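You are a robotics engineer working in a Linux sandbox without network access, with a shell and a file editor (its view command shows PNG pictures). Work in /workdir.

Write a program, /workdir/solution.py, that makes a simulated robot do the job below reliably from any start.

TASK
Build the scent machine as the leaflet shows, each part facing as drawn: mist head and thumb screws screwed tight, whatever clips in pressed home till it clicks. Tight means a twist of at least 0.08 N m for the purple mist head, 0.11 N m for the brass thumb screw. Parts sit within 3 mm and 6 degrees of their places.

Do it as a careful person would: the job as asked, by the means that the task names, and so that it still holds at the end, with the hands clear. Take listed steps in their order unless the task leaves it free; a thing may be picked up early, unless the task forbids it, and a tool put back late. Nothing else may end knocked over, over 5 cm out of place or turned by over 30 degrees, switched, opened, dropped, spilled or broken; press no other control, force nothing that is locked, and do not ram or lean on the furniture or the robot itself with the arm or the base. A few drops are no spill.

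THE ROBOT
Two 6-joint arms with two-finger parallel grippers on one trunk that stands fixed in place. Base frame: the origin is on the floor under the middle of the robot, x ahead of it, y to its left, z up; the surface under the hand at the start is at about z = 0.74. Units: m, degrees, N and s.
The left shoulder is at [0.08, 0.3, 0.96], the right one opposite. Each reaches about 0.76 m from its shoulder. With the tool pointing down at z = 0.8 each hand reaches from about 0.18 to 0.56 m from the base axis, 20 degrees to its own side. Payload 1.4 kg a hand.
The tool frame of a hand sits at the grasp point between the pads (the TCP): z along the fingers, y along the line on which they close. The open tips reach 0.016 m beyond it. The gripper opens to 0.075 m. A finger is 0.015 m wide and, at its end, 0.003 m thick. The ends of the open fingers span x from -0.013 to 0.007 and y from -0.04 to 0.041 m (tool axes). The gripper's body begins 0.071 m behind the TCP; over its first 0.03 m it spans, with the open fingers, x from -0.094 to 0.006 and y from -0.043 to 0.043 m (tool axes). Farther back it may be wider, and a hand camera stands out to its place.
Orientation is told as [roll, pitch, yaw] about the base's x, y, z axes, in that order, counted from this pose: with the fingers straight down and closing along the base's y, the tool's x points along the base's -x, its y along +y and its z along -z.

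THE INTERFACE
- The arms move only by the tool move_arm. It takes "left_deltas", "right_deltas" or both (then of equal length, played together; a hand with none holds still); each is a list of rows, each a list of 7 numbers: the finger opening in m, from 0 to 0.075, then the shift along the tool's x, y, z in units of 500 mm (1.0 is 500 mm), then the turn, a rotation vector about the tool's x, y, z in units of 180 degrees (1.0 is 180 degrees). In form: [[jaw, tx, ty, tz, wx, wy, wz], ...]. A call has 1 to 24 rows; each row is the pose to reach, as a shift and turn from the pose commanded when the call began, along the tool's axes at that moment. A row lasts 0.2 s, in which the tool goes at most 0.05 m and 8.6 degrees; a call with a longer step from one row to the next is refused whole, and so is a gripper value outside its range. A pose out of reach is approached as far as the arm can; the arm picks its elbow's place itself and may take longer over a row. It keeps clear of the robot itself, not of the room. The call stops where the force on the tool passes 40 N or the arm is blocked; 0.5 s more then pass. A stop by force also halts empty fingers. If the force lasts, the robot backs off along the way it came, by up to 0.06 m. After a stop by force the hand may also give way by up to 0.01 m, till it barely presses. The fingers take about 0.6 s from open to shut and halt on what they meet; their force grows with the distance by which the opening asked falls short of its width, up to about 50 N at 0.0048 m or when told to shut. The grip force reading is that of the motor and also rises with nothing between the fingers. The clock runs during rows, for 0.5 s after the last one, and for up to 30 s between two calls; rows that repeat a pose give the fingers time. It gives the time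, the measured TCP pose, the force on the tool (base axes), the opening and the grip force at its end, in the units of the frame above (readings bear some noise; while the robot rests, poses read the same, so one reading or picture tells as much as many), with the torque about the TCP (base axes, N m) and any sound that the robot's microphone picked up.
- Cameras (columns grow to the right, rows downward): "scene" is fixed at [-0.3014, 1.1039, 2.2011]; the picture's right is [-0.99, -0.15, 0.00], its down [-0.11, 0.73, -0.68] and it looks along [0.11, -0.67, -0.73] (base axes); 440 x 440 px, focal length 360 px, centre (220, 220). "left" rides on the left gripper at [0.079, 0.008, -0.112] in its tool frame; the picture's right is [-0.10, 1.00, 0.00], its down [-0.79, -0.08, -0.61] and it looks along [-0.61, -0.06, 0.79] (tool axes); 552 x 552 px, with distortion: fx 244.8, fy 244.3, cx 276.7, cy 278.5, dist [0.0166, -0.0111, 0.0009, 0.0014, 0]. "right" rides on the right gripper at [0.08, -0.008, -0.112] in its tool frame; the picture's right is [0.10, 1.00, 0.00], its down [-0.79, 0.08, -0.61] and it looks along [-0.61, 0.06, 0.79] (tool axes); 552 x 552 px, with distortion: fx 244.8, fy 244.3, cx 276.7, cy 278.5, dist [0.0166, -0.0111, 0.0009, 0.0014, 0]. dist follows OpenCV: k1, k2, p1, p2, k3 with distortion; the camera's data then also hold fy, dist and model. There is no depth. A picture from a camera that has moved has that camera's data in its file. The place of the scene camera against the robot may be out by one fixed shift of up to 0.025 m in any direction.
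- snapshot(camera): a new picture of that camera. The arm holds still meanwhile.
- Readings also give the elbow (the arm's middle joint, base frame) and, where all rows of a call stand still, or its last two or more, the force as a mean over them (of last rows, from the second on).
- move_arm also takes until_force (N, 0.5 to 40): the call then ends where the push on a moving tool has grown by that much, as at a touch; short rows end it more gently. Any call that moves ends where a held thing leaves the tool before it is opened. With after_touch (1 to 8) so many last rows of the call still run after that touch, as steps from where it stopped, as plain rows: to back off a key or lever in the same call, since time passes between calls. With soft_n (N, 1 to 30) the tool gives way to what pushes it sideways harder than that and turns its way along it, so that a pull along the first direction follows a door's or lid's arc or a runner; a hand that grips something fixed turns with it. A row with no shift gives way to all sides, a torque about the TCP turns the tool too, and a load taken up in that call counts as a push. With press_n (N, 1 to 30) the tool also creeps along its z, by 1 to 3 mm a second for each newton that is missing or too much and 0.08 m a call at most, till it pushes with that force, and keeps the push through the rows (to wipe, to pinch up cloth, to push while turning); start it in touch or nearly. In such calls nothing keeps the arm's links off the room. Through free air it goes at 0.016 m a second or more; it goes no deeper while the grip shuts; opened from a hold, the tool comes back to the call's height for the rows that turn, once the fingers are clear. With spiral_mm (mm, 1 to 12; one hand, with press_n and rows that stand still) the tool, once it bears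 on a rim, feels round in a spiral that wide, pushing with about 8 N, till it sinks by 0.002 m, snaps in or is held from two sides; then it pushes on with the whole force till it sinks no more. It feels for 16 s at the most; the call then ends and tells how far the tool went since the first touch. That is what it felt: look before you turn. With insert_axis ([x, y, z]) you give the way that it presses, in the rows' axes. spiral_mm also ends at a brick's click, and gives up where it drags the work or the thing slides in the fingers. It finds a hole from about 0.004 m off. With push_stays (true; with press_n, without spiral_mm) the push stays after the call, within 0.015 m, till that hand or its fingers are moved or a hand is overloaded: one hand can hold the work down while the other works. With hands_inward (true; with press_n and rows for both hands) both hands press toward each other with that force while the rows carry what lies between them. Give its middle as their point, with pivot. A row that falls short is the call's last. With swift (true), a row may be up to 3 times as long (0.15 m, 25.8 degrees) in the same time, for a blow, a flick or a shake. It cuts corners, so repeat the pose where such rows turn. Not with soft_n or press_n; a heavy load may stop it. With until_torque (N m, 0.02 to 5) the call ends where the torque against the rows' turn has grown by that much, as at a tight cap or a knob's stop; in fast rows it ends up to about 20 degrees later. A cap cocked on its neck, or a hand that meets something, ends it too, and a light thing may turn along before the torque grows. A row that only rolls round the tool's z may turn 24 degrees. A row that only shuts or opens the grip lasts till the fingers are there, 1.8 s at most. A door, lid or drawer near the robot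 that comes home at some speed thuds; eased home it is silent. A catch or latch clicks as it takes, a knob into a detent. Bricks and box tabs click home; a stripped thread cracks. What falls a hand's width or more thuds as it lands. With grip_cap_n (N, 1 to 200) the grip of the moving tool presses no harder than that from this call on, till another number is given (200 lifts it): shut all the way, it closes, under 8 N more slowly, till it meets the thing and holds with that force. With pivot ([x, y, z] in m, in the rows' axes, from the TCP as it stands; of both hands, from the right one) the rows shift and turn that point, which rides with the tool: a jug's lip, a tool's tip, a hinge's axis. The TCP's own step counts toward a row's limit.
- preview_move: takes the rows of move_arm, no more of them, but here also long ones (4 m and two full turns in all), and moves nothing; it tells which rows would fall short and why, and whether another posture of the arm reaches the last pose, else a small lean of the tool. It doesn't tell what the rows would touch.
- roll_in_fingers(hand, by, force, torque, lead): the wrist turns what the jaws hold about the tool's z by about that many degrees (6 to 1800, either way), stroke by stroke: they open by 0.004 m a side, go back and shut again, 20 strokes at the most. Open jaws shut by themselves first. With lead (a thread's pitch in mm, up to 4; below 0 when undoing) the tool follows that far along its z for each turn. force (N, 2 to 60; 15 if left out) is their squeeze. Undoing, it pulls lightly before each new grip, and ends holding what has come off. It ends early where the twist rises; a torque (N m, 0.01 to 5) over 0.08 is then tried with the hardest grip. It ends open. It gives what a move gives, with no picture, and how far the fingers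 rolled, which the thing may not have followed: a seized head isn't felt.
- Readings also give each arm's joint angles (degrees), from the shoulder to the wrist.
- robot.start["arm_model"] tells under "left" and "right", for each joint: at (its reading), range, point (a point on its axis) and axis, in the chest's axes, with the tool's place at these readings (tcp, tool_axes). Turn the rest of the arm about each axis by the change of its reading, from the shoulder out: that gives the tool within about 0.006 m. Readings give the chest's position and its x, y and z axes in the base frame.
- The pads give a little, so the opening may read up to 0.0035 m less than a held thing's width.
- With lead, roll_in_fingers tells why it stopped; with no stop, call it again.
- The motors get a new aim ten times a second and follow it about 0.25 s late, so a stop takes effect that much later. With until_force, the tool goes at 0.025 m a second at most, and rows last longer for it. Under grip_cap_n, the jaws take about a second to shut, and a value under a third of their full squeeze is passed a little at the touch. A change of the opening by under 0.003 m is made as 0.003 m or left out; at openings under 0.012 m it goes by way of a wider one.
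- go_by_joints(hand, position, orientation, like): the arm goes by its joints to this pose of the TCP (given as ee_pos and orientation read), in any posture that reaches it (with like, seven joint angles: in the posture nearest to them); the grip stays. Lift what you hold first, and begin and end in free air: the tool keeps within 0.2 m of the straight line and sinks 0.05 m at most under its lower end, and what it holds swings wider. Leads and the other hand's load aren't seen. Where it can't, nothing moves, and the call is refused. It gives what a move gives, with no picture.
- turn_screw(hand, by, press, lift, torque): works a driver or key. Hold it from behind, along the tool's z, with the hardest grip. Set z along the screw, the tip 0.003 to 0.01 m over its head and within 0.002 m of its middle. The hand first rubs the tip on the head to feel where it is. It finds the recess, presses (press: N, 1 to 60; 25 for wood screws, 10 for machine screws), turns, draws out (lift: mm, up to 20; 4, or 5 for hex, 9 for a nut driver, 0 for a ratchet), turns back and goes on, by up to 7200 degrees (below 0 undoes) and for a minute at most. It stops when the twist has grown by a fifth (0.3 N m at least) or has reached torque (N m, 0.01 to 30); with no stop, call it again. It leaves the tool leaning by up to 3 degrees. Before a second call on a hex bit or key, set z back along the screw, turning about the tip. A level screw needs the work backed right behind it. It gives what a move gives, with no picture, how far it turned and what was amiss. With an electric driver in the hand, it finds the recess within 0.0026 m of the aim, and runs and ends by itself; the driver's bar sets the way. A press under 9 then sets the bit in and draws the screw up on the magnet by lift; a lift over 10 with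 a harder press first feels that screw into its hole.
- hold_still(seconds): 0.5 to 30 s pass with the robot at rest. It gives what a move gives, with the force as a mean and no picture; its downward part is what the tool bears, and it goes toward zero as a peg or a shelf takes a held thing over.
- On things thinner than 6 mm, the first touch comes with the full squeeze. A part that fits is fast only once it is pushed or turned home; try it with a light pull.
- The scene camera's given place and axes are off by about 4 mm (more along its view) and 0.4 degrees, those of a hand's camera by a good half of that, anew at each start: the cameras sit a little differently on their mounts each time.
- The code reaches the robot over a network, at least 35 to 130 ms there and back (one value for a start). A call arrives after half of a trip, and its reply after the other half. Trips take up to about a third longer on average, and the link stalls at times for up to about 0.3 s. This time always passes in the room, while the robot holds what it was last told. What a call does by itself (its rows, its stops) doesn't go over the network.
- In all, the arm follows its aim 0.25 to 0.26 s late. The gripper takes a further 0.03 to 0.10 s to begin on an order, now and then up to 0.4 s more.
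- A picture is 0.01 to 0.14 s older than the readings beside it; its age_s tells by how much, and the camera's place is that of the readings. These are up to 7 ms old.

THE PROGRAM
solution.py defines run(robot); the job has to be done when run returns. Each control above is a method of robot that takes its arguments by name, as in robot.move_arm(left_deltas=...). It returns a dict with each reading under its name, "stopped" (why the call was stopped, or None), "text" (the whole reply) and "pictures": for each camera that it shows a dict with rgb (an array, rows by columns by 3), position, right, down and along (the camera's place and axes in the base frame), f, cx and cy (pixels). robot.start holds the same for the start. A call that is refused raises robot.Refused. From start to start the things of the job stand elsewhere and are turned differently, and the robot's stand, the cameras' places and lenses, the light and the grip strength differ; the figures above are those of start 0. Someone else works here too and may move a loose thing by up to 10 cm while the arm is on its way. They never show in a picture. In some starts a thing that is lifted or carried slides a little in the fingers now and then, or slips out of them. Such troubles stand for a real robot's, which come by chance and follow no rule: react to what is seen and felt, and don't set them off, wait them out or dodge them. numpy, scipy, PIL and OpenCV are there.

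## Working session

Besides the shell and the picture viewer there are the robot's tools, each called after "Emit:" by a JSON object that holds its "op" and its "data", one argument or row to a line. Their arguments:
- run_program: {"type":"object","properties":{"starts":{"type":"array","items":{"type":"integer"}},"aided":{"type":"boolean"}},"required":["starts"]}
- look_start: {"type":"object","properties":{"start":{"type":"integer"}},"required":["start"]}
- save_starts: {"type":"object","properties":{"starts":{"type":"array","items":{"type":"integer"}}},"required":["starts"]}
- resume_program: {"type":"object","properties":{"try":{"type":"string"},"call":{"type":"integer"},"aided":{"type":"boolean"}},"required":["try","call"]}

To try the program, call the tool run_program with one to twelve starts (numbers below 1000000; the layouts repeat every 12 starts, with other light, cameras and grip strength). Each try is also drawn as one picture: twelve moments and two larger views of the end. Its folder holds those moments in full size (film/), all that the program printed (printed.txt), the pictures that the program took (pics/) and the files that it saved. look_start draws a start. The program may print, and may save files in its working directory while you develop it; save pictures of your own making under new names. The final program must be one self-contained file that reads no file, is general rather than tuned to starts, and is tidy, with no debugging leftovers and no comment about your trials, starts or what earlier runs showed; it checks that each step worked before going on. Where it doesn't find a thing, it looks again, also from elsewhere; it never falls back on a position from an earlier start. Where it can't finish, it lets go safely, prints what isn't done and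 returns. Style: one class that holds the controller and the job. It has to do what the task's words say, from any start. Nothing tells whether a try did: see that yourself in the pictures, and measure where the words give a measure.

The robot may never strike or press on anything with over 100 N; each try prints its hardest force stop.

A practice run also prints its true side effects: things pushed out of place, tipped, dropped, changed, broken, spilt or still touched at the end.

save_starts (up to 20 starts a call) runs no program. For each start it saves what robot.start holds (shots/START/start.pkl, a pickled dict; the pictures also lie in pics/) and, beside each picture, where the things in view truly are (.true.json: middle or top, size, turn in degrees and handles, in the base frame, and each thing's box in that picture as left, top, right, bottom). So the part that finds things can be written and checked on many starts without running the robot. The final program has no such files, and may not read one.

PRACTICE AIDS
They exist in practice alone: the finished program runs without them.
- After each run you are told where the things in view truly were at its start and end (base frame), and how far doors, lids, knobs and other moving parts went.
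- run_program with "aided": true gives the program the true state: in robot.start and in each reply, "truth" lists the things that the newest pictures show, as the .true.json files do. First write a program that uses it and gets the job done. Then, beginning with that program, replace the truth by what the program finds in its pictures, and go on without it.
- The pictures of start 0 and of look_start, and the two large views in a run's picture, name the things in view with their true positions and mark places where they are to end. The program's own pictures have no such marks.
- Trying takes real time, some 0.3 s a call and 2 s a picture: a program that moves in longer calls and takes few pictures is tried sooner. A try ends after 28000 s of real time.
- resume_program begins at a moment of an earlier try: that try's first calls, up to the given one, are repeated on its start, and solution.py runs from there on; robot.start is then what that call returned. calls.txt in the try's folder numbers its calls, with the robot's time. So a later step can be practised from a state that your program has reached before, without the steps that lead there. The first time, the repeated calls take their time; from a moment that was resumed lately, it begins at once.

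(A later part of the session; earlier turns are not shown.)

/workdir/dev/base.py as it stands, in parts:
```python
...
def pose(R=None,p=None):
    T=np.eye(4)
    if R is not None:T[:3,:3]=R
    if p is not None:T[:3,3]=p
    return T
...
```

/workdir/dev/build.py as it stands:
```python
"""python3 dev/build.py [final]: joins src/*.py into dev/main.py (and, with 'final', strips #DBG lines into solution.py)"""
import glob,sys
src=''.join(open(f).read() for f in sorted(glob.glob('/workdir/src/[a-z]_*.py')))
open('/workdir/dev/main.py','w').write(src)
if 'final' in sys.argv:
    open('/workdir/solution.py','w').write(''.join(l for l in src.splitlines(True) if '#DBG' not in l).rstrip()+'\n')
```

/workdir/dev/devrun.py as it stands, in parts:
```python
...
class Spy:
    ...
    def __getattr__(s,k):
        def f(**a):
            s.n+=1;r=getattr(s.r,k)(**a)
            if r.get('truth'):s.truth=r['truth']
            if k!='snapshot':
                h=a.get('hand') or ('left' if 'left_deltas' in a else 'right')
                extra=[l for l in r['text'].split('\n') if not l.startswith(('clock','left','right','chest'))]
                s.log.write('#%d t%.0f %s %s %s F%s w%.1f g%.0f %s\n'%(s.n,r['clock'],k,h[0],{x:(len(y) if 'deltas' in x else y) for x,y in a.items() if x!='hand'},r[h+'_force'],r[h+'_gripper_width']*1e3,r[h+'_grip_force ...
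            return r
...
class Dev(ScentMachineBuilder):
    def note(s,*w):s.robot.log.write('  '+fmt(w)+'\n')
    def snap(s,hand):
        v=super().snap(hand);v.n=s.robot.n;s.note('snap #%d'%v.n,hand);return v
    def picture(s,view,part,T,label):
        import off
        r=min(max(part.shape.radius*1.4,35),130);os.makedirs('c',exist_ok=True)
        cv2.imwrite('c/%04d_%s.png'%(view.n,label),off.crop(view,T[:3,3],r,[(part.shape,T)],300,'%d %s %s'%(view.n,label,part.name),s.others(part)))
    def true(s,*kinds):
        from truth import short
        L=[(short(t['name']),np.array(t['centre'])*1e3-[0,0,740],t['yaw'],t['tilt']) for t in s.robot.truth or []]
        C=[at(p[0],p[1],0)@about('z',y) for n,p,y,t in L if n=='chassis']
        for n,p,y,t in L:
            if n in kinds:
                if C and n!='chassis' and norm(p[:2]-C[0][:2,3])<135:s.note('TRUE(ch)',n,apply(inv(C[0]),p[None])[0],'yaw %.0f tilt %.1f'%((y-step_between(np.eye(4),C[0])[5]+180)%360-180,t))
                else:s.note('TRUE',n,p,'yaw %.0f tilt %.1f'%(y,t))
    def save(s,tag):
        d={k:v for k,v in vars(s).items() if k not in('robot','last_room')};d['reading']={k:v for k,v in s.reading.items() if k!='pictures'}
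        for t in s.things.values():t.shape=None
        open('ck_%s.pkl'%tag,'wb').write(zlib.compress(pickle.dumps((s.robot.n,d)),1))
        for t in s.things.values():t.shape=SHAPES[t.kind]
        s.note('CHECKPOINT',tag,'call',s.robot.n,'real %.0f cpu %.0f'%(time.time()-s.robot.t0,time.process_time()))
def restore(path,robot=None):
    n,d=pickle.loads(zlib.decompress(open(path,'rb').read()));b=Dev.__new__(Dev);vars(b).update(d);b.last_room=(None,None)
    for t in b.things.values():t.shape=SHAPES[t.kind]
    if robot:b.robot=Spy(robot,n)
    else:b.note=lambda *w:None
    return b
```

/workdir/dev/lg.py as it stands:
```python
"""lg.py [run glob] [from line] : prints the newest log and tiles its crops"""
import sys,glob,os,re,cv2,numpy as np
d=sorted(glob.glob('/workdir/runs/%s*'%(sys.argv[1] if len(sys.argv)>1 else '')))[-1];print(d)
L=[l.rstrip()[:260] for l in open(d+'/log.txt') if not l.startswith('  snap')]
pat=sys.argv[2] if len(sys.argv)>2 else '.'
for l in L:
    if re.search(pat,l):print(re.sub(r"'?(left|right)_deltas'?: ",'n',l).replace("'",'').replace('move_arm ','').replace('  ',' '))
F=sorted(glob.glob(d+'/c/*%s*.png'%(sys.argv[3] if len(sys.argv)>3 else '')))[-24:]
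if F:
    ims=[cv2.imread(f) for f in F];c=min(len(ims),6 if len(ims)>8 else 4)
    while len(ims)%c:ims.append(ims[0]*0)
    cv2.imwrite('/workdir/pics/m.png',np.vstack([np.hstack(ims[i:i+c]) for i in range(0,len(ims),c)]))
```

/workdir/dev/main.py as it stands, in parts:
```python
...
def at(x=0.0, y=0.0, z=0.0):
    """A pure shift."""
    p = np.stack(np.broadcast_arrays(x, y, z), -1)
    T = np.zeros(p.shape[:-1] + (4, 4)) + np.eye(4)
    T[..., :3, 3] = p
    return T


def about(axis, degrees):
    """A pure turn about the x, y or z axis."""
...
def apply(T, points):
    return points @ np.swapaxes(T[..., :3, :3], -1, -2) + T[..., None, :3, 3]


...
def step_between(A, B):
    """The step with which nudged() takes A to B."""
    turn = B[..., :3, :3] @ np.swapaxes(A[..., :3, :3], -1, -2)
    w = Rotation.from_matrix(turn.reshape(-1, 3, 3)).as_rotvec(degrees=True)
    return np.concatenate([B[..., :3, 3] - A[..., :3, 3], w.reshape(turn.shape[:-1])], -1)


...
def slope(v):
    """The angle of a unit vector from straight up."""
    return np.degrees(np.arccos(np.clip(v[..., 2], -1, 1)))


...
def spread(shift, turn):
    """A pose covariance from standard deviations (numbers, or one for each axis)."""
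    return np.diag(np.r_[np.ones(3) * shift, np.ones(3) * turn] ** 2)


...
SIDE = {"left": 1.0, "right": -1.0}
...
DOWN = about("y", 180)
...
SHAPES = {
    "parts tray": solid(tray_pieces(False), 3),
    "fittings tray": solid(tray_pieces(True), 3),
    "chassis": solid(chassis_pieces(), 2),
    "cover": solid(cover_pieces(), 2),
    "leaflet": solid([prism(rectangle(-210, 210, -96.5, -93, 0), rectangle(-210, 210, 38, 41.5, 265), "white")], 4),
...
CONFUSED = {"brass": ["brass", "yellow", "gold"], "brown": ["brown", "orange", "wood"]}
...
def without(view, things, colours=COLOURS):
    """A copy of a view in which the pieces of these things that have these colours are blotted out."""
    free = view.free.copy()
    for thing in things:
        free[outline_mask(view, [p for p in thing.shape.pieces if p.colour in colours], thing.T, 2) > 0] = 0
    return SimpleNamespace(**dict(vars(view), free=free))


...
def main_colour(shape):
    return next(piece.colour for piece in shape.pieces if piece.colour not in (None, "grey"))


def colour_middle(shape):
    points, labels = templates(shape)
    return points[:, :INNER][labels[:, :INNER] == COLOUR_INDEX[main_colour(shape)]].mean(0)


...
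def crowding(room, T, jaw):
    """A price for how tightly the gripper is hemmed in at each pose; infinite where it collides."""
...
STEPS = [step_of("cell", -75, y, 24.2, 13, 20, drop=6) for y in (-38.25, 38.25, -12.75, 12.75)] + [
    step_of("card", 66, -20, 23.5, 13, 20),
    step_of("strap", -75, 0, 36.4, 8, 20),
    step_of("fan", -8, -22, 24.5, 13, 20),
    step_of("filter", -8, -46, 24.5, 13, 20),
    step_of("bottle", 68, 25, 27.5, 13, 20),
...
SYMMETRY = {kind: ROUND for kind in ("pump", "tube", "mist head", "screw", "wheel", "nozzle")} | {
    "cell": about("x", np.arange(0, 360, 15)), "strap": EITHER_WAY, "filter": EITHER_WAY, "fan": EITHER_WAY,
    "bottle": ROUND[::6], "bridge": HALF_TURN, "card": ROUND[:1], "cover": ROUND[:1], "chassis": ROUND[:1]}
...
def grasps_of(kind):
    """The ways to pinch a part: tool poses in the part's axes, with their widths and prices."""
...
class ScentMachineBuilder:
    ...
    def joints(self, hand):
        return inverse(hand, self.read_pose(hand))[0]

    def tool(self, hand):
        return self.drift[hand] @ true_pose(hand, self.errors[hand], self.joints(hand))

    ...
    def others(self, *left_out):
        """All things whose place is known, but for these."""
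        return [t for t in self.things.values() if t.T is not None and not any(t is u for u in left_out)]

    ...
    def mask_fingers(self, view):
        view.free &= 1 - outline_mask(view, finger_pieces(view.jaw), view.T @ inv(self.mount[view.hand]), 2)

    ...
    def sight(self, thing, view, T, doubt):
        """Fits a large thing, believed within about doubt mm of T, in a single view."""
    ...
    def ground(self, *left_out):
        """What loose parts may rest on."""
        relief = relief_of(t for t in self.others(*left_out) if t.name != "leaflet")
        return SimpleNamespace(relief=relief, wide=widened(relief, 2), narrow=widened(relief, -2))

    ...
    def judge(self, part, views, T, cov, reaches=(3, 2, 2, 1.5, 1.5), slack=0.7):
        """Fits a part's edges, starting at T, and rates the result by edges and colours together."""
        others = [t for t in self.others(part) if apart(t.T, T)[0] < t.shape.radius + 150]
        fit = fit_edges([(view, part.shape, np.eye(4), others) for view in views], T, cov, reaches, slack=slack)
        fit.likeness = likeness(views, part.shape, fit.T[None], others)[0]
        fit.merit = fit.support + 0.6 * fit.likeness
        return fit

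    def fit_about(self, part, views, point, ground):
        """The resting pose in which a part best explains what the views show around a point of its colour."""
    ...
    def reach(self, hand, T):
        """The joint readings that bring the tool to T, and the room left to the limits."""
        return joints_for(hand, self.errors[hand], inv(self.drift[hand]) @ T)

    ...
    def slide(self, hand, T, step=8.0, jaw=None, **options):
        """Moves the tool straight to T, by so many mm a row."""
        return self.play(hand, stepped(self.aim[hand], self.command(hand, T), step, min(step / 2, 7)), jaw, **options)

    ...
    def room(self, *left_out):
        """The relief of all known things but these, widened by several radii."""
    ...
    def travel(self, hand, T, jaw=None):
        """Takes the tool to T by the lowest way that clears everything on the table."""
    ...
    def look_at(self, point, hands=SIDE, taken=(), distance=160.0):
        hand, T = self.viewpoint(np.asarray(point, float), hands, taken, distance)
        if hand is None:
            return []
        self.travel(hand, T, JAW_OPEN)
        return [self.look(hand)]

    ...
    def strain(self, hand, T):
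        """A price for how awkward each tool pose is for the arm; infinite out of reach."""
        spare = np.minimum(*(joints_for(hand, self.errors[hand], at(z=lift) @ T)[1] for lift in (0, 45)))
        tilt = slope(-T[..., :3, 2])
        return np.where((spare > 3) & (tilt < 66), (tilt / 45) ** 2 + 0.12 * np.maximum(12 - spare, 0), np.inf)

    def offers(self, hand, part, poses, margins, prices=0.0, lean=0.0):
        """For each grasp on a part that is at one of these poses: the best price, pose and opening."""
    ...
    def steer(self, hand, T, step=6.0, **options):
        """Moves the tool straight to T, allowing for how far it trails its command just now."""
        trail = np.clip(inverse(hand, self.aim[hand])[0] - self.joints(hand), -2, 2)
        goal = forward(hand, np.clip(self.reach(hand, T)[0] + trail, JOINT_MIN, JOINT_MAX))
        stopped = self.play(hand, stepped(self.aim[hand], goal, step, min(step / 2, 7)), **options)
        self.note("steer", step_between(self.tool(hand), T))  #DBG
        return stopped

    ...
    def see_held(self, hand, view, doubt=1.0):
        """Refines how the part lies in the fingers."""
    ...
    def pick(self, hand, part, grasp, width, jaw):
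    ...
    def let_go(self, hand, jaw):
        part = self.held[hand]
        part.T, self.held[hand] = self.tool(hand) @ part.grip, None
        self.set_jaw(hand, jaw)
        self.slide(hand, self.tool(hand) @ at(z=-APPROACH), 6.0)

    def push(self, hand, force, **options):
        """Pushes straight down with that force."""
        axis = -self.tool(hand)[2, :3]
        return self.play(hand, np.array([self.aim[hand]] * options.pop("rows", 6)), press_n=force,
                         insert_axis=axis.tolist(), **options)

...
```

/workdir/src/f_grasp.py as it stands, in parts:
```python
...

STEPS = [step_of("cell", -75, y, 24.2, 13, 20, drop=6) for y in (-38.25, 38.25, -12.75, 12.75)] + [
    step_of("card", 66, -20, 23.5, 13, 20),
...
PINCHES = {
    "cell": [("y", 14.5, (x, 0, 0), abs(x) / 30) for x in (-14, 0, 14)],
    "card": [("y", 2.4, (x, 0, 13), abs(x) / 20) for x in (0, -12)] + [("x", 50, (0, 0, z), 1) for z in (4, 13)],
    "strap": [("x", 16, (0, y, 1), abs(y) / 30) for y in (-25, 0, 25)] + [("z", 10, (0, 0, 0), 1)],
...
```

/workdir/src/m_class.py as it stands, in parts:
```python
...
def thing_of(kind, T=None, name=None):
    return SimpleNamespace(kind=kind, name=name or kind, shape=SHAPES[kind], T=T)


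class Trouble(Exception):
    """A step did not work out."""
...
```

```bash
cd /workdir; cat > src/r_job.py <<'E'

    # ------------------------------------------------------------ fitting the parts

    def inspect(self, part):
        """Takes a close look at a part from two sides."""
        views, point = [], apply(part.T, colour_middle(part.shape)[None])[0]
        for _ in range(2):
            views += self.look_at(point, taken=views)
        colour = main_colour(part.shape)
        rest = [without(view, self.others(part), CONFUSED.get(colour, [colour])) for view in views]
        fits = [self.judge(part, views, part.T, spread([3, 3, 1.5], [2, 2, 5]), (5, 4, 3, 2, 1.5, 1.5)),
                self.fit_about(part, rest, point, self.ground(part))]
        self.note("inspect", part.name, [(round(f.support, 2), round(f.likeness, 2), step_between(part.T, f.T)) for f in fits if f])  #DBG
        fit = max((fit for fit in fits if fit), key=lambda fit: fit.merit)
        part.T = fit.T
        for view in views: self.picture(view, part, fit.T, "inspect")  #DBG

    def register(self, hand):
        """A view from where the hand is, corrected by the machine itself."""
        view = self.snap(hand)
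        self.mask_fingers(view)
        base = self.things["cover" if self.things["cover"].place is not None else "chassis"]
        for doubt in (2, 8):
            seen = self.sight(base, view, base.T, doubt)
            self.note("register", seen.support, seen.count, step_between(base.T, seen.T))  #DBG
            if seen.support > 0.5:
                break
        correction = base.T @ inv(seen.T)
        self.drift[hand], view.T = correction @ self.drift[hand], correction @ view.T
        return view

    def goals(self, step):
        return self.things["chassis"].T @ step.place @ SYMMETRY[step.kind]

    def seat(self, hand, part, step, goal, jaw):
        hover = at(z=step.depth + 5) @ goal
        self.travel(hand, at(z=15) @ hover @ inv(part.grip))
        for _ in range(3):
            view = self.register(hand)
            self.see_held(hand, view, 0.5)
            off = step_between(part.T, hover)
            self.note("hover", off)  #DBG
            if norm(off[:2]) < 0.8 and abs(off[2]) < 4:
                break
            self.steer(hand, hover @ inv(part.grip))
        self.push(hand, step.push, spiral_mm=4)
        view = self.register(hand)
        self.see_held(hand, view, 0.5)
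        self.note("seated", step_between(part.T, goal))  #DBG
        self.true(part.kind)  #DBG
        self.let_go(hand, jaw)
        view = self.register(hand)
        self.true(part.kind)  #DBG
        self.picture(view, part, goal, "left")  #DBG
        part.T, part.place = goal, inv(self.things["chassis"].T) @ goal

    def install(self, part, step):
        self.inspect(part)
        grasps, goals, plans = grasps_of(part.kind), self.goals(step), []
        starts = part.T @ SYMMETRY[part.kind]
        for hand in SIDE:
            here = self.offers(hand, part, starts, [(8, 0), (4, 0.8)])
            there = self.offers(hand, part, at(z=step.drop) @ goals, [(4, 0), (2, 0.5)], lean=1 + 10 * step.twist)
            total = grasps.prices + here.cost + there.cost
            g = total.argmin()
            self.note("offers", hand, here.cost.min(), there.cost.min(), total[g])  #DBG
            plans.append((total[g], hand, g, starts[here.pose[g]], here.jaw[g], goals[there.pose[g]], there.jaw[g]))
        cost, hand, g, part.T, jaw, goal, release = min(plans, key=lambda plan: plan[0])
        self.note("plan", cost, hand, grasps.widths[g], grasps.poses[g][:3, 3], "tilts", slope(-(part.T @ grasps.poses[g])[:3, 2]), slope(-(goal @ grasps.poses[g])[:3, 2]))  #DBG
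        if not np.isfinite(cost):
            raise Trouble("there is no way to take the " + part.kind)
        self.pick(hand, part, grasps.poses[g], grasps.widths[g], jaw)
        self.seat(hand, part, step, goal, release)
E
sed -i 's/shape=SHAPES\[kind\], T=T)/shape=SHAPES[kind], T=T, place=None)/' src/m_class.py
python3 - <<'E'
p='/workdir/dev/devrun.py';s=open(p).read()
s=s.replace("    for t in b.things.values():t.shape=SHAPES[t.kind]\n    if robot","    for t in b.things.values():t.shape=SHAPES[t.kind];vars(t).setdefault('place',None)\n    if robot")
s=s.replace("{x:(len(y) if 'deltas' in x else y) for x,y in a.items() if x!='hand'}","{x:(len(y) if 'deltas' in x else y) for x,y in a.items() if x not in('hand','insert_axis','position','orientation')}")
open(p,'w').write(s)
E
python3 dev/build.py
cat > solution.py <<'E'
import sys;sys.path.insert(0,'/workdir/dev')
from devrun import *
def run(robot):
    b=restore('/workdir/runs/014_start36/ck_chassis.pkl',robot)
    try:
        for k in range(2):
            b.install(b.things['cell%d'%k],STEPS[k])
        b.save('a')
    except Exception: b.note(traceback.format_exc())
E
```

```text
(no output)
```

Emit:
{"op": "resume_program", "data": {
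  "try": "014_start36",
  "call": 110,
  "aided": true
}}

```text
start 36: the program ran to its end; ended at 212 s after 1 calls; force stops 0; side effects: none; picture: runs/015_start36/film.png
truly, at the start (base frame, m): scent machine chassis middle [0.51, -0.123, 0.784], turned 97.0 degrees; black fan middle [0.524, -0.286, 0.76], turned 25.0 degrees; yellow air filter middle [0.412, -0.449, 0.768], turned -90.0 degrees; air pump middle [0.628, -0.402, 0.771], turned -40.0 degrees; square oil bottle middle [0.567, -0.437, 0.769], turned 28.0 degrees; white suction tube middle [0.493, -0.483, 0.763], turned -118.0 degrees; white cover middle [0.572, 0.185, 0.794], turned -90.0 degrees; blue cell middle [0.343, 0.3, 0.747], turned -69.0 degrees; blue cell middle [0.42, 0.18, 0.753], turned 40.0 degrees; blue cell middle [0.448, 0.268, 0.756], turned -90.0 degrees; blue cell middle [0.428, 0.103, 0.753], turned 107.0 degrees; red cell strap middle [0.467, 0.13, 0.751], turned 0.0 degrees; green circuit card middle [0.361, -0.555, 0.746], turned -76.0 degrees; orange air bridge middle [0.46, -0.416, 0.753], turned 100.0 degrees; purple mist head middle [0.593, -0.338, 0.761], turned -168.0 degrees; brass thumb screw middle [0.641, -0.508, 0.758], turned 83.0 degrees
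truly, at the end (base frame, m): scent machine chassis middle [0.501, -0.122, 0.784], turned 100.0 degrees; black fan middle [0.524, -0.286, 0.76], turned 25.0 degrees; air pump middle [0.628, -0.402, 0.771], turned -40.0 degrees; square oil bottle middle [0.567, -0.437, 0.769], turned 28.0 degrees; white cover middle [0.572, 0.185, 0.794], turned -90.0 degrees; blue cell middle [0.42, 0.18, 0.753], turned 40.0 degrees; blue cell middle [0.448, 0.268, 0.756], turned -90.0 degrees; blue cell middle [0.428, 0.103, 0.753], turned 107.0 degrees; red cell strap middle [0.467, 0.13, 0.751], turned 0.0 degrees; purple mist head middle [0.593, -0.338, 0.761], turned -168.0 degrees; scent machine leaflet middle [0.794, -0.136, 0.873], turned -84.0 degrees; machine parts board middle [0.503, 0.185, 0.745], turned -90.0 degrees; machine fittings board middle [0.512, -0.449, 0.763], turned -90.0 degrees; roll-on fittings board middle [0.699, -0.258, 0.475], turned -90.0 degrees
```

```bash
cd /workdir; python3 dev/lg.py
```

```text
/workdir/runs/015_start36
#111 t212 r {n24} F[4.2, 1.3, -0.7] w25.9 g0
 Traceback (most recent call last):
 File "solution.py", line 7, in run
  b.install(b.things[cell%d%k],STEPS[k])
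  ~~~~~~~~~^^^^^^^^^^^^^^^^^^^^^^^^^^^^^^^
 File "/workdir/dev/main.py", line 1536, in install
  self.inspect(part)
  ~~~~~~~~~~~~^^^^^^
 File "/workdir/dev/main.py", line 1486, in inspect
  views += self.look_at(point, taken=views)
       ~~~~~~~~~~~~^^^^^^^^^^^^^^^^^^^^
 File "/workdir/dev/main.py", line 1288, in look_at
  self.travel(hand, T, JAW_OPEN)
  ~~~~~~~~~~~^^^^^^^^^^^^^^^^^^^
 File "/workdir/dev/main.py", line 1216, in travel
  self.park(OTHER[hand])
  ~~~~~~~~~^^^^^^^^^^^^^
 File "/workdir/dev/main.py", line 1249, in park
  self.travel(hand, parking_pose(hand))
  ~~~~~~~~~~~^^^^^^^^^^^^^^^^^^^^^^^^^^
 File "/workdir/dev/main.py", line 1243, in travel
  raise Trouble("the %s hand was stopped on its way: %s" % (hand, stopped))
main.Trouble: the right hand was stopped on its way: fell short
```

View /workdir/pics/m.png

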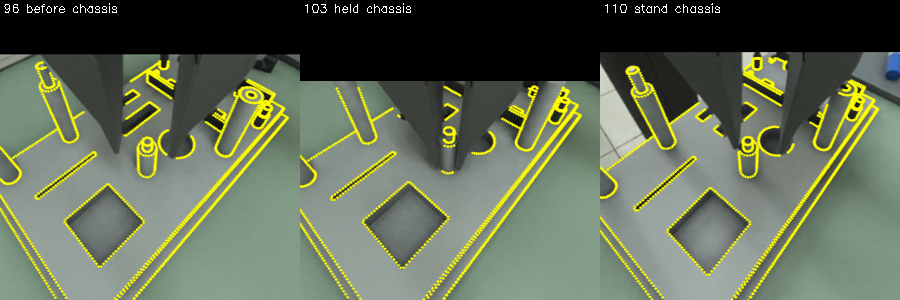

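```bash
cd /workdir; head -3 runs/014_start36/calls.txt | cut -c1-200; tail -22 runs/014_start36/calls.txt | cut -c1-200; wc -l runs/01[345]_start36/calls.txt; tail -4 runs/013_start36/calls.txt | cut -c1-200; tail -3 runs/015_start36/calls.txt | cut -c1-200; cat runs/015_start36/printed.txt
```

```text
1 1.7 s go_by_joints
2 2.7 s go_by_joints
3 4.5 s move_arm
89 173.0 s move_arm
90 173.0 s snapshot
91 178.5 s move_arm
92 179.2 s move_arm
93 179.2 s snapshot
94 188.3 s move_arm
95 192.1 s move_arm
96 192.1 s snapshot
97 195.1 s move_arm
98 196.0 s move_arm
99 196.8 s move_arm
100 197.5 s move_arm
101 199.1 s move_arm
102 200.8 s move_arm
103 200.9 s snapshot
104 206.5 s move_arm
105 210.8 s move_arm
106 212.0 s move_arm
107 213.7 s move_arm
108 215.3 s move_arm
109 216.8 s move_arm
110 216.9 s snapshot
  93 runs/013_start36/calls.txt
 110 runs/014_start36/calls.txt
 111 runs/015_start36/calls.txt
 314 total
90 173.0 s snapshot
91 178.5 s move_arm
92 179.2 s move_arm
93 179.2 s snapshot
109 211.3 s move_arm
110 211.3 s snapshot
111 212.3 s move_arm
```

```bash
cd /workdir; paste <(sed -n '88,111p' runs/014_start36/calls.txt) <(sed -n '88,111p' runs/015_start36/calls.txt); diff <(head -93 runs/013_start36/calls.txt) <(head -93 runs/015_start36/calls.txt) | head
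```

```text
88 171.2 s snapshot	88 171.2 s snapshot
89 173.0 s move_arm	89 173.0 s move_arm
90 173.0 s snapshot	90 173.0 s snapshot
91 178.5 s move_arm	91 178.5 s move_arm
92 179.2 s move_arm	92 179.2 s move_arm
93 179.2 s snapshot	93 179.2 s snapshot
94 188.3 s move_arm	94 188.3 s move_arm
95 192.1 s move_arm	95 192.1 s move_arm
96 192.1 s snapshot	96 192.1 s snapshot
97 195.1 s move_arm	97 195.1 s move_arm
98 196.0 s move_arm	98 196.0 s move_arm
99 196.8 s move_arm	99 196.8 s move_arm
100 197.5 s move_arm	100 197.5 s move_arm
101 199.1 s move_arm	101 199.1 s move_arm
102 200.8 s move_arm	102 200.8 s move_arm
103 200.9 s snapshot	103 200.9 s snapshot
104 206.5 s move_arm	104 203.0 s move_arm
105 210.8 s move_arm	105 205.6 s move_arm
106 212.0 s move_arm	106 206.8 s move_arm
107 213.7 s move_arm	107 208.6 s move_arm
108 215.3 s move_arm	108 209.7 s move_arm
109 216.8 s move_arm	109 211.3 s move_arm
110 216.9 s snapshot	110 211.3 s snapshot
	111 212.3 s move_arm
```

View /workdir/runs/015_start36/film.png

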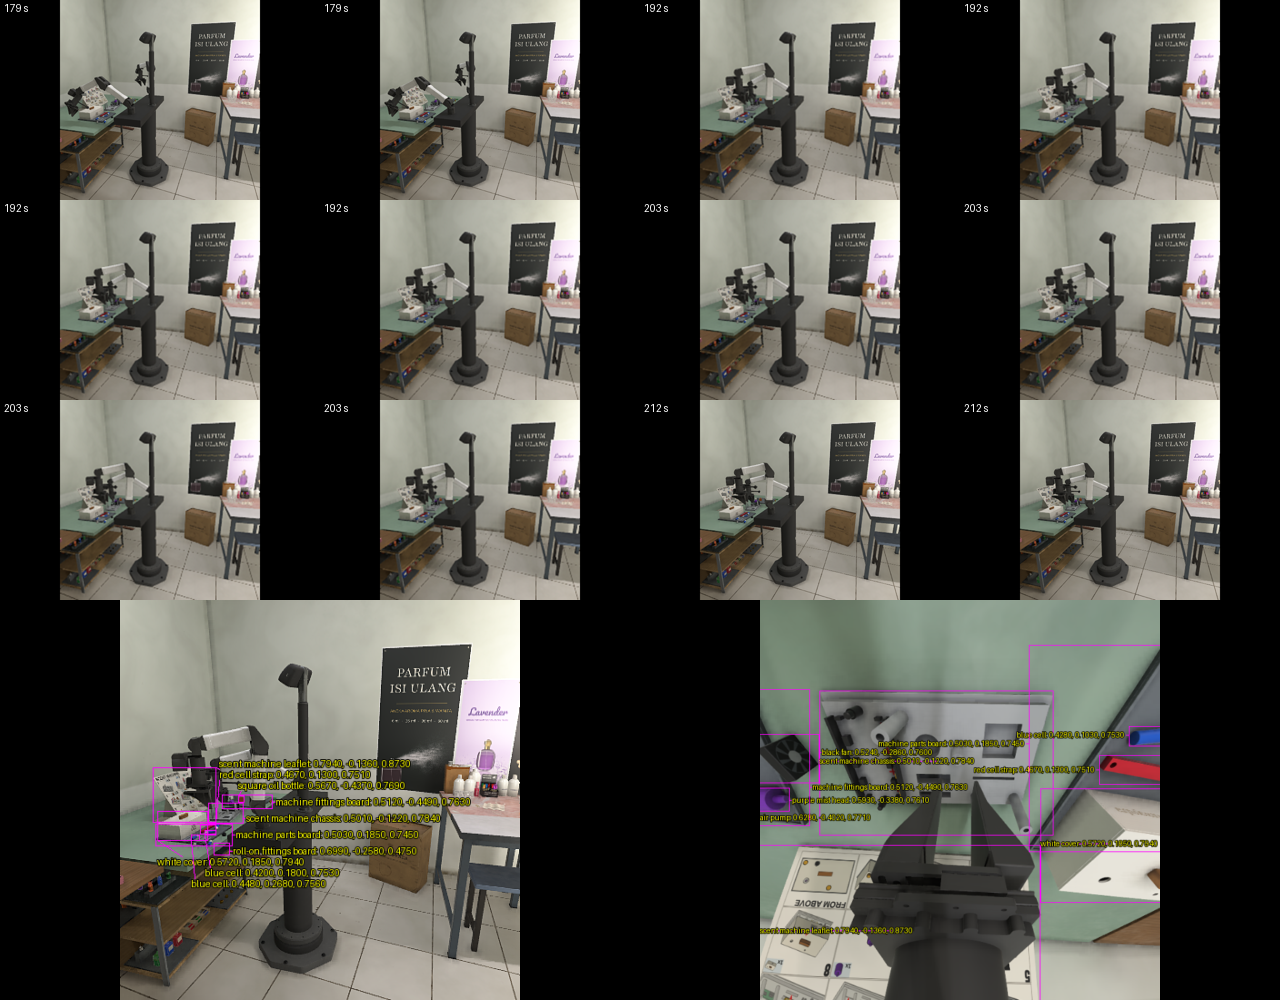

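```bash
cd /workdir; python3 - <<'E'
p='/workdir/dev/devrun.py';s=open(p).read()
s=s.replace("""if not l.startswith(('clock','left','right','chest'))]""","""if not l.startswith(('clock','left_','right_','chest'))]+([] if not r['stopped'] else ['STOPPED '+str(r['stopped'])])""")
open(p,'w').write(s)
E
cat > solution.py <<'E'
def run(robot):
    print(robot.start['text'],robot.start['stopped'])
E
```

```text
(no output)
```

Emit:
{"op": "resume_program", "data": {
  "try": "014_start36",
  "call": 104,
  "aided": false
}}

```text
start 36: the program ran to its end; ended at 206 s after 0 calls; force stops 0; side effects: sm base is still touched; picture: runs/016_start36/film.png
truly, at the start (base frame, m): scent machine chassis middle [0.51, -0.123, 0.784], turned 97.0 degrees; black fan middle [0.524, -0.286, 0.76], turned 25.0 degrees; yellow air filter middle [0.412, -0.449, 0.768], turned -90.0 degrees; air pump middle [0.628, -0.402, 0.771], turned -40.0 degrees; square oil bottle middle [0.567, -0.437, 0.769], turned 28.0 degrees; white suction tube middle [0.493, -0.483, 0.763], turned -118.0 degrees; white cover middle [0.572, 0.185, 0.794], turned -90.0 degrees; blue cell middle [0.343, 0.3, 0.747], turned -69.0 degrees; blue cell middle [0.42, 0.18, 0.753], turned 40.0 degrees; blue cell middle [0.448, 0.268, 0.756], turned -90.0 degrees; blue cell middle [0.428, 0.103, 0.753], turned 107.0 degrees; red cell strap middle [0.467, 0.13, 0.751], turned 0.0 degrees; green circuit card middle [0.361, -0.555, 0.746], turned -76.0 degrees; orange air bridge middle [0.46, -0.416, 0.753], turned 100.0 degrees; purple mist head middle [0.593, -0.338, 0.761], turned -168.0 degrees; brass thumb screw middle [0.641, -0.508, 0.758], turned 83.0 degrees
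truly, at the end (base frame, m): scent machine chassis middle [0.428, -0.098, 0.828], turned -158.0 degrees; black fan middle [0.524, -0.286, 0.76], turned 25.0 degrees; white cover middle [0.572, 0.185, 0.794], turned -90.0 degrees; blue cell middle [0.343, 0.3, 0.747], turned -69.0 degrees; blue cell middle [0.42, 0.18, 0.753], turned 40.0 degrees; blue cell middle [0.448, 0.268, 0.756], turned -90.0 degrees; red cell strap middle [0.467, 0.13, 0.751], turned 0.0 degrees; silver nozzle middle [0.405, 0.333, 0.749], turned 165.0 degrees; black timer wheel middle [0.34, 0.176, 0.747], turned 90.0 degrees; machine parts board middle [0.503, 0.185, 0.745], turned -90.0 degrees; machine fittings board middle [0.512, -0.449, 0.763], turned -90.0 degrees; scent machine leaflet middle [0.794, -0.136, 0.873], turned -84.0 degrees
clock: 206.5
left_ee_pos: [0.2267, 0.4234, 0.997]
left_orientation: [-2.1, -0.7, 20.0]
left_force: [0.9, 0.7, 0.7]
left_torque: [0.01, 0.04, 0.01]
left_gripper_width: 0.0749
left_grip_force: 0.1
left_joint angles: [-35.1, -4.9, 0.0, 105.3, 79.5, 87.8, -15.1]
left_elbow: [0.0579, 0.2991, 1.2229]
right_ee_pos: [0.4152, -0.1251, 0.8239]
right_orientation: [4.0, 2.5, 58.7]
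right_force: [7.0, 3.0, -5.7]
right_torque: [-0.11, 0.14, -0.1]
right_gripper_width: 0.0115
right_grip_force: 31.1
right_joint angles: [28.5, 46.6, 0.0, 75.7, 61.9, 87.8, -30.2]
right_elbow: [0.2461, -0.1991, 1.141]
right joints allow a turn about the tool's z of: [150.0, -90.0]
chest position: [0.0, -0.0002, 0.96]
chest axes: [[1.0, 0.0, 0.0], [0.0, 1.0, 0.0], [0.0, 0.0, 1.0]] None
```

```bash
cd /workdir; cat runs/016*/printed.txt; tail -3 runs/016*/calls.txt
```

```text
clock: 206.5
left_ee_pos: [0.2267, 0.4234, 0.997]
left_orientation: [-2.1, -0.7, 20.0]
left_force: [0.9, 0.7, 0.7]
left_torque: [0.01, 0.04, 0.01]
left_gripper_width: 0.0749
left_grip_force: 0.1
left_joint angles: [-35.1, -4.9, 0.0, 105.3, 79.5, 87.8, -15.1]
left_elbow: [0.0579, 0.2991, 1.2229]
right_ee_pos: [0.4152, -0.1251, 0.8239]
right_orientation: [4.0, 2.5, 58.7]
right_force: [7.0, 3.0, -5.7]
right_torque: [-0.11, 0.14, -0.1]
right_gripper_width: 0.0115
right_grip_force: 31.1
right_joint angles: [28.5, 46.6, 0.0, 75.7, 61.9, 87.8, -30.2]
right_elbow: [0.2461, -0.1991, 1.141]
right joints allow a turn about the tool's z of: [150.0, -90.0]
chest position: [0.0, -0.0002, 0.96]
chest axes: [[1.0, 0.0, 0.0], [0.0, 1.0, 0.0], [0.0, 0.0, 1.0]] None
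102 200.8 s move_arm
103 200.9 s snapshot
104 206.5 s move_arm
```

```bash
cd /workdir; python3 - <<'E'
p='/workdir/dev/devrun.py';s=open(p).read()
s=s.replace("""('clock','left_','right_','chest'))]""","""('clock','left_','right_','chest')) and 'joints allow' not in l]""")
open(p,'w').write(s)
E
cat > solution.py <<'E'
import sys;sys.path.insert(0,'/workdir/dev')
from devrun import *
def run(robot):
    b=restore('/workdir/runs/014_start36/ck_chassis.pkl',robot)
    try:
        for k in range(2):
            b.install(b.things['cell%d'%k],STEPS[k])
        b.save('a')
    except Exception: b.note(traceback.format_exc()[-600:])
E
```

```text
(no output)
```

Emit:
{"op": "resume_program", "data": {
  "try": "014_start36",
  "call": 110,
  "aided": true
}}

```text
start 36: the program ran to its end; ended at 212 s after 1 calls; force stops 0; side effects: none; picture: runs/017_start36/film.png
truly, at the start (base frame, m): scent machine chassis middle [0.51, -0.123, 0.784], turned 97.0 degrees; black fan middle [0.524, -0.286, 0.76], turned 25.0 degrees; yellow air filter middle [0.412, -0.449, 0.768], turned -90.0 degrees; air pump middle [0.628, -0.402, 0.771], turned -40.0 degrees; square oil bottle middle [0.567, -0.437, 0.769], turned 28.0 degrees; white suction tube middle [0.493, -0.483, 0.763], turned -118.0 degrees; white cover middle [0.572, 0.185, 0.794], turned -90.0 degrees; blue cell middle [0.343, 0.3, 0.747], turned -69.0 degrees; blue cell middle [0.42, 0.18, 0.753], turned 40.0 degrees; blue cell middle [0.448, 0.268, 0.756], turned -90.0 degrees; blue cell middle [0.428, 0.103, 0.753], turned 107.0 degrees; red cell strap middle [0.467, 0.13, 0.751], turned 0.0 degrees; green circuit card middle [0.361, -0.555, 0.746], turned -76.0 degrees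; orange air bridge middle [0.46, -0.416, 0.753], turned 100.0 degrees; purple mist head middle [0.593, -0.338, 0.761], turned -168.0 degrees; brass thumb screw middle [0.641, -0.508, 0.758], turned 83.0 degrees
truly, at the end (base frame, m): scent machine chassis middle [0.501, -0.122, 0.784], turned 100.0 degrees; black fan middle [0.524, -0.286, 0.76], turned 25.0 degrees; air pump middle [0.628, -0.402, 0.771], turned -40.0 degrees; square oil bottle middle [0.567, -0.437, 0.769], turned 28.0 degrees; white cover middle [0.572, 0.185, 0.794], turned -90.0 degrees; blue cell middle [0.343, 0.3, 0.747], turned -69.0 degrees; blue cell middle [0.42, 0.18, 0.753], turned 40.0 degrees; blue cell middle [0.448, 0.268, 0.756], turned -90.0 degrees; blue cell middle [0.428, 0.103, 0.753], turned 107.0 degrees; red cell strap middle [0.467, 0.13, 0.751], turned 0.0 degrees; purple mist head middle [0.593, -0.338, 0.761], turned -168.0 degrees; silver nozzle middle [0.405, 0.333, 0.749], turned 165.0 degrees; black timer wheel middle [0.34, 0.176, 0.747], turned 90.0 degrees; scent machine leaflet middle [0.794, -0.136, 0.873], turned -84.0 degrees; machine parts board middle [0.503, 0.185, 0.745], turned -90.0 degrees; machine fittings board middle [0.512, -0.449, 0.763], turned -90.0 degrees
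```

```bash
cd /workdir; python3 dev/lg.py
```

```text
/workdir/runs/017_start36
#111 t212 r {n24} F[4.2, 1.3, -0.7] w25.9 g0 right hand out of reach, approached as far as the arm can: row 1 (row 1: joint 4 at its end (1 is at the shoulder); short by 0.021 m and 0.0 degrees)
      ~~~~~~~~~~~~^^^^^^^^^^^^^^^^^^^^
 File "/workdir/dev/main.py", line 1288, in look_at
  self.travel(hand, T, JAW_OPEN)
  ~~~~~~~~~~~^^^^^^^^^^^^^^^^^^^
 File "/workdir/dev/main.py", line 1216, in travel
  self.park(OTHER[hand])
  ~~~~~~~~~^^^^^^^^^^^^^
 File "/workdir/dev/main.py", line 1249, in park
  self.travel(hand, parking_pose(hand))
  ~~~~~~~~~~~^^^^^^^^^^^^^^^^^^^^^^^^^^
 File "/workdir/dev/main.py", line 1243, in travel
  raise Trouble("the %s hand was stopped on its way: %s" % (hand, stopped))
main.Trouble: the right hand was stopped on its way: fell short
```

```bash
cd /workdir; sed -i "s/^    try:/    b.robot.n=109\n    try:/" solution.py
```

```text
(no output)
```

Emit:
{"op": "resume_program", "data": {
  "try": "014_start36",
  "call": 109,
  "aided": true
}}

```text
start 36: the program ran to its end; ended at 281 s after 27 calls; force stops 0; side effects: none; picture: runs/018_start36/film.png
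truly, at the start (base frame, m): scent machine chassis middle [0.51, -0.123, 0.784], turned 97.0 degrees; black fan middle [0.524, -0.286, 0.76], turned 25.0 degrees; yellow air filter middle [0.412, -0.449, 0.768], turned -90.0 degrees; air pump middle [0.628, -0.402, 0.771], turned -40.0 degrees; square oil bottle middle [0.567, -0.437, 0.769], turned 28.0 degrees; white suction tube middle [0.493, -0.483, 0.763], turned -118.0 degrees; white cover middle [0.572, 0.185, 0.794], turned -90.0 degrees; blue cell middle [0.343, 0.3, 0.747], turned -69.0 degrees; blue cell middle [0.42, 0.18, 0.753], turned 40.0 degrees; blue cell middle [0.448, 0.268, 0.756], turned -90.0 degrees; blue cell middle [0.428, 0.103, 0.753], turned 107.0 degrees; red cell strap middle [0.467, 0.13, 0.751], turned 0.0 degrees; green circuit card middle [0.361, -0.555, 0.746], turned -76.0 degrees; orange air bridge middle [0.46, -0.416, 0.753], turned 100.0 degrees; purple mist head middle [0.593, -0.338, 0.761], turned -168.0 degrees; brass thumb screw middle [0.641, -0.508, 0.758], turned 83.0 degrees
truly, at the end (base frame, m): scent machine chassis middle [0.381, -0.081, 0.784], turned -88.0 degrees; black fan middle [0.524, -0.286, 0.76], turned 25.0 degrees; yellow air filter middle [0.412, -0.449, 0.768], turned -90.0 degrees; square oil bottle middle [0.567, -0.437, 0.769], turned 28.0 degrees; white suction tube middle [0.493, -0.483, 0.763], turned -118.0 degrees; white cover middle [0.572, 0.185, 0.794], turned -90.0 degrees; blue cell middle [0.343, 0.3, 0.747], turned -69.0 degrees; blue cell middle [0.42, 0.18, 0.753], turned 40.0 degrees; red cell strap middle [0.467, 0.13, 0.751], turned 0.0 degrees; green circuit card middle [0.361, -0.555, 0.746], turned -76.0 degrees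; purple mist head middle [0.593, -0.338, 0.761], turned -168.0 degrees; brass thumb screw middle [0.641, -0.508, 0.758], turned 83.0 degrees; brass thumb screw middle [0.344, -0.45, 0.752], turned 67.0 degrees; silver nozzle middle [0.405, 0.333, 0.749], turned 165.0 degrees; black timer wheel middle [0.34, 0.176, 0.747], turned 90.0 degrees; machine parts board middle [0.503, 0.185, 0.745], turned -90.0 degrees
```

```bash
cd /workdir; python3 dev/lg.py; sed -n '103,106p' runs/018*/calls.txt
```

```text
/workdir/runs/018_start36
#110 t222 r {n24} F[0.2, 0.1, 0.6] w25.7 g0
#111 t223 r {n1} F[1.2, -0.4, 0.4] w25.7 g0
#112 t226 l {n11} F[0.6, -0.3, 0.6] w74.9 g0
 anchor left 0.65 1856.79 [ 0.23 -0.41 -0.48 -0.15 0.04 -0.05]
#114 t229 l {n13} F[-1.9, 0.9, -0.9] w74.9 g0
 anchor left 0.47 560.00 [ 0.07 -0.65 0.35 -0.13 0.57 -0.33]
 inspect cell0 [(0.83, 0.72, ([-0.98, -0.75, 0.46, 0.87, -0.03, 0.33])), (0.83, 0.71, ([-1.03, -0.79, 0.52, 0.87, -0.06, 0.32]))]
 offers left 0.00 1.50 2.37
 offers right inf 1.50 inf
 plan 2.37 left 14.50 [ 12.5  0. -11. ] tilts 0.51 0.00
#116 t237 l {n24} F[0.4, 0.2, 0.8] w30.7 g0
#117 t238 l {n2} F[0.3, 0.2, -0.3] w30.7 g0
 anchor left 0.48 844.40 [ 1.08 -0.01 0.12 -1.12 0.46 0.75]
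 before cell0 0.87 0.64 [ 1.02 1.45 0.23 -0.54 -0.25 0.57]
#119 t240 l {n5} F[2.0, -0.2, 0.9] w30.7 g0
 steer [-0.53 2.08 0.28 0.41 0.13 -0.01]
#120 t241 l {n2} F[-0.5, 0.9, 1.9] w30.7 g0
 steer [-0.64 0.02 -0.61 0.12 -0.09 0. ]
#121 t243 l {n2, grip_cap_n: 30} F[1.2, -0.2, 1.4] w13.2 g30
#122 t244 l {n6} F[-1.0, 0.7, -0.5] w13.2 g30
 anchor left 0.50 834.30 [ 0.3 -0.25 -0.76 -0.47 0.18 -0.02]
 held cell0 0.78 0.63 95.86 [ 0.44 -0.31 1.19 0.27 -0.53 -0.07]
#124 t249 l {n18} F[0.7, -0.3, 0.1] w13.2 g30
 register 0.38 1266.96 [-1.1 -0.72 -0.43 -0.69 -0.85 -1.21]
 register 0.72 1253.62 [-1.26 -2.84 1.51 -0.71 0.5 -1.23]
 held cell0 0.70 0.63 94.26 [-0.1  0.01 0.27 -0.  0.57 -0.2 ]
 hover [ -0.16 -1.29 -17.5  -0.87  0.7  -1.22]
#126 t252 l {n3} F[-4.3, 4.2, -0.2] w13.2 g29
 steer [-0.14 -0.4  1.04 -0.45 0.2 -0.61]
 register 0.71 1256.28 [ 0.37 1.01 -0.54 0.13 0.09 0.14]
 held cell0 0.79 0.63 94.50 [-0.16 -0.04 0.2 -0.01 -1.33 0.31]
 hover [ 0.24 0.48 0.82 1.  0.39 -0.15]
#128 t270 l {n6, press_n: 20, spiral_mm: 4} F[-0.6, -0.9, 10.3] w13.2 g30 the left tool went since the first touch: [0.0002, 0.0001, -0.0001]
 register 0.73 1195.04 [ 1.62 0.5 -1.1  0.06 -0.02 0.18]
 held cell0 0.87 0.64 79.60 [ 0.56 0.2 -0.54 0.04 0.79 -0. ]
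 seated [-0.16 -0.59 -4.95 0.93 0.6  0.42]
 TRUE cell [420. 180. 13.] yaw 40 tilt 9.0
 TRUE(ch) cell [-74.69 -38.7  28. ] yaw 0 tilt 1.0
 TRUE cell [428. 103. 13.] yaw 107 tilt 153.0
#130 t272 l {n2} F[-1.0, -1.3, 9.6] w22.3 g0
#131 t273 l {n5} F[1.4, -2.0, 0.2] w22.3 g0
 register 0.75 1208.69 [-0.31 0.14 2.03 -0.1  0.01 -0.05]
 TRUE cell [420. 180. 13.] yaw 40 tilt 9.0
 TRUE(ch) cell [-74.69 -38.7  28. ] yaw 0 tilt 1.0
 TRUE cell [428. 103. 13.] yaw 107 tilt 153.0
#133 t277 l {n14} F[-0.6, -0.5, 0.4] w74.9 g0
 anchor left 0.60 1440.58 [ 0.8 -2.25 -1.42 -0.22 -0.06 -0.12]
#135 t280 l {n15} F[0.7, 0.4, -0.2] w74.9 g0
 anchor left 0.66 594.47 [ 0.35 -1.56 -0.32 -0.29 -0.34 -0.09]
 inspect cell1 [(0.8, 0.74, ([-0.37, -0.89, -0.13, 0.73, 0.83, -0.06])), (0.79, 0.74, ([-0.41, -0.87, -0.06, 1.01, 0.22, -0.03]))]
 offers left 0.50 inf inf
 offers right inf 1.50 inf
 plan inf left 14.50 [-12.5  0.  -2. ] tilts 179.78 180.00
 Traceback (most recent call last):
 File "solution.py", line 8, in run
  b.install(b.things[cell%d%k],STEPS[k])
  ~~~~~~~~~^^^^^^^^^^^^^^^^^^^^^^^^^^^^^^^
 File "/workdir/dev/main.py", line 1549, in install
  raise Trouble("there is no way to take the " + part.kind)
main.Trouble: there is no way to take the cell
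103 200.9 s snapshot
104 206.5 s move_arm
105 210.8 s move_arm
106 212.0 s move_arm
```

View /workdir/pics/m.png

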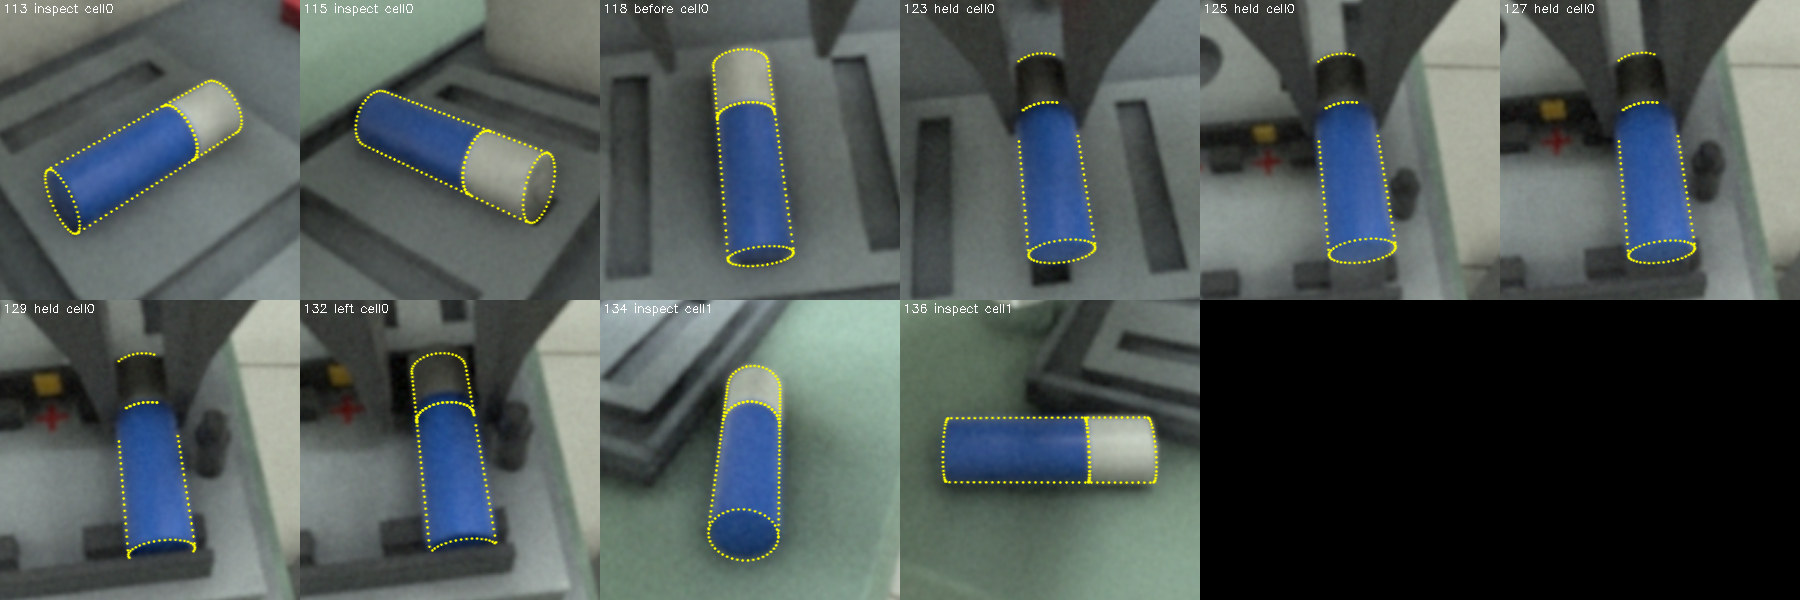

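```bash
cd /workdir; python3 - <<'E'
p='/workdir/src/r_job.py';s=open(p).read()
s=s.replace('''    def install(self''','''    def press(self, part, point, force):
        """Presses on a point of a part with the shut fingertips."""
        yaw, pitch = (a.ravel() for a in np.meshgrid(np.arange(0, 360, 15), (0, 15, 30, -15)))
        T = at(*point) @ about("z", yaw) @ about("y", -pitch) @ DOWN @ at(np.where(pitch > 0, 3, -1), 0, -16)
        crowded = crowding(self.room(part), at(z=3) @ T, 0)
        cost = {hand: self.strain(hand, T) + crowded + self.parked[hand]
                + np.abs(self.reach(hand, T)[0] - self.joints(hand)).max(1) / 200 for hand in SIDE}
        hand = min(SIDE, key=lambda hand: cost[hand].min())
        T = T[cost[hand].argmin()]
        self.travel(hand, at(z=22) @ T, 0)
        self.register(hand)
        self.steer(hand, at(z=6) @ T)
        self.push(hand, force, rows=14)
        self.note("pressed", step_between(self.tool(hand), T))  #DBG
        self.slide(hand, at(z=25) @ self.tool(hand))

    def install(self''')
s=s.replace('''        self.seat(hand, part, step, goal, release)
''','''        self.seat(hand, part, step, goal, release)
        if not step.twist:
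            self.press(part, part.T[:3, 3] + [0, 0, part.shape.corners[:, 2].max() - 8 * (part.kind == "pump") * 0], 25)
            view = self.register(hand)
            self.true(part.kind)  #DBG
            self.picture(view, part, part.T, "pressed")  #DBG
''')
open(p,'w').write(s)
p='/workdir/src/f_grasp.py';s=open(p).read()
s=s.replace("for x in (-14, 0, 14)],\n    \"card\"","for x in (-19, -14, 0, 14, 19)],\n    \"card\"").replace("13, 20, drop=6","13, 20, drop=8")
open(p,'w').write(s)
p='/workdir/dev/devrun.py';s=open(p).read()
s=s.replace("                else:s.note('TRUE'","                elif n=='chassis' or not C:s.note('TRUE'")
open(p,'w').write(s)
E
python3 dev/build.py
cat > solution.py <<'E'
import sys;sys.path.insert(0,'/workdir/dev')
from devrun import *
def run(robot):
    b=restore('/workdir/runs/014_start36/ck_chassis.pkl',robot)
    b.robot.n=109
    for k,step in enumerate(STEPS[:12]):
        if step.kind in('card','tube'):continue
        try:
            part=[t for t in b.things.values() if t.kind==step.kind and t.place is None][0]
            b.note('=====',part.name)
            b.install(part,step)
            b.save('s%d'%k)
        except Exception:
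            b.note(traceback.format_exc()[-300:])
            if any(b.held.values()):break
E
```

```text
(no output)
```

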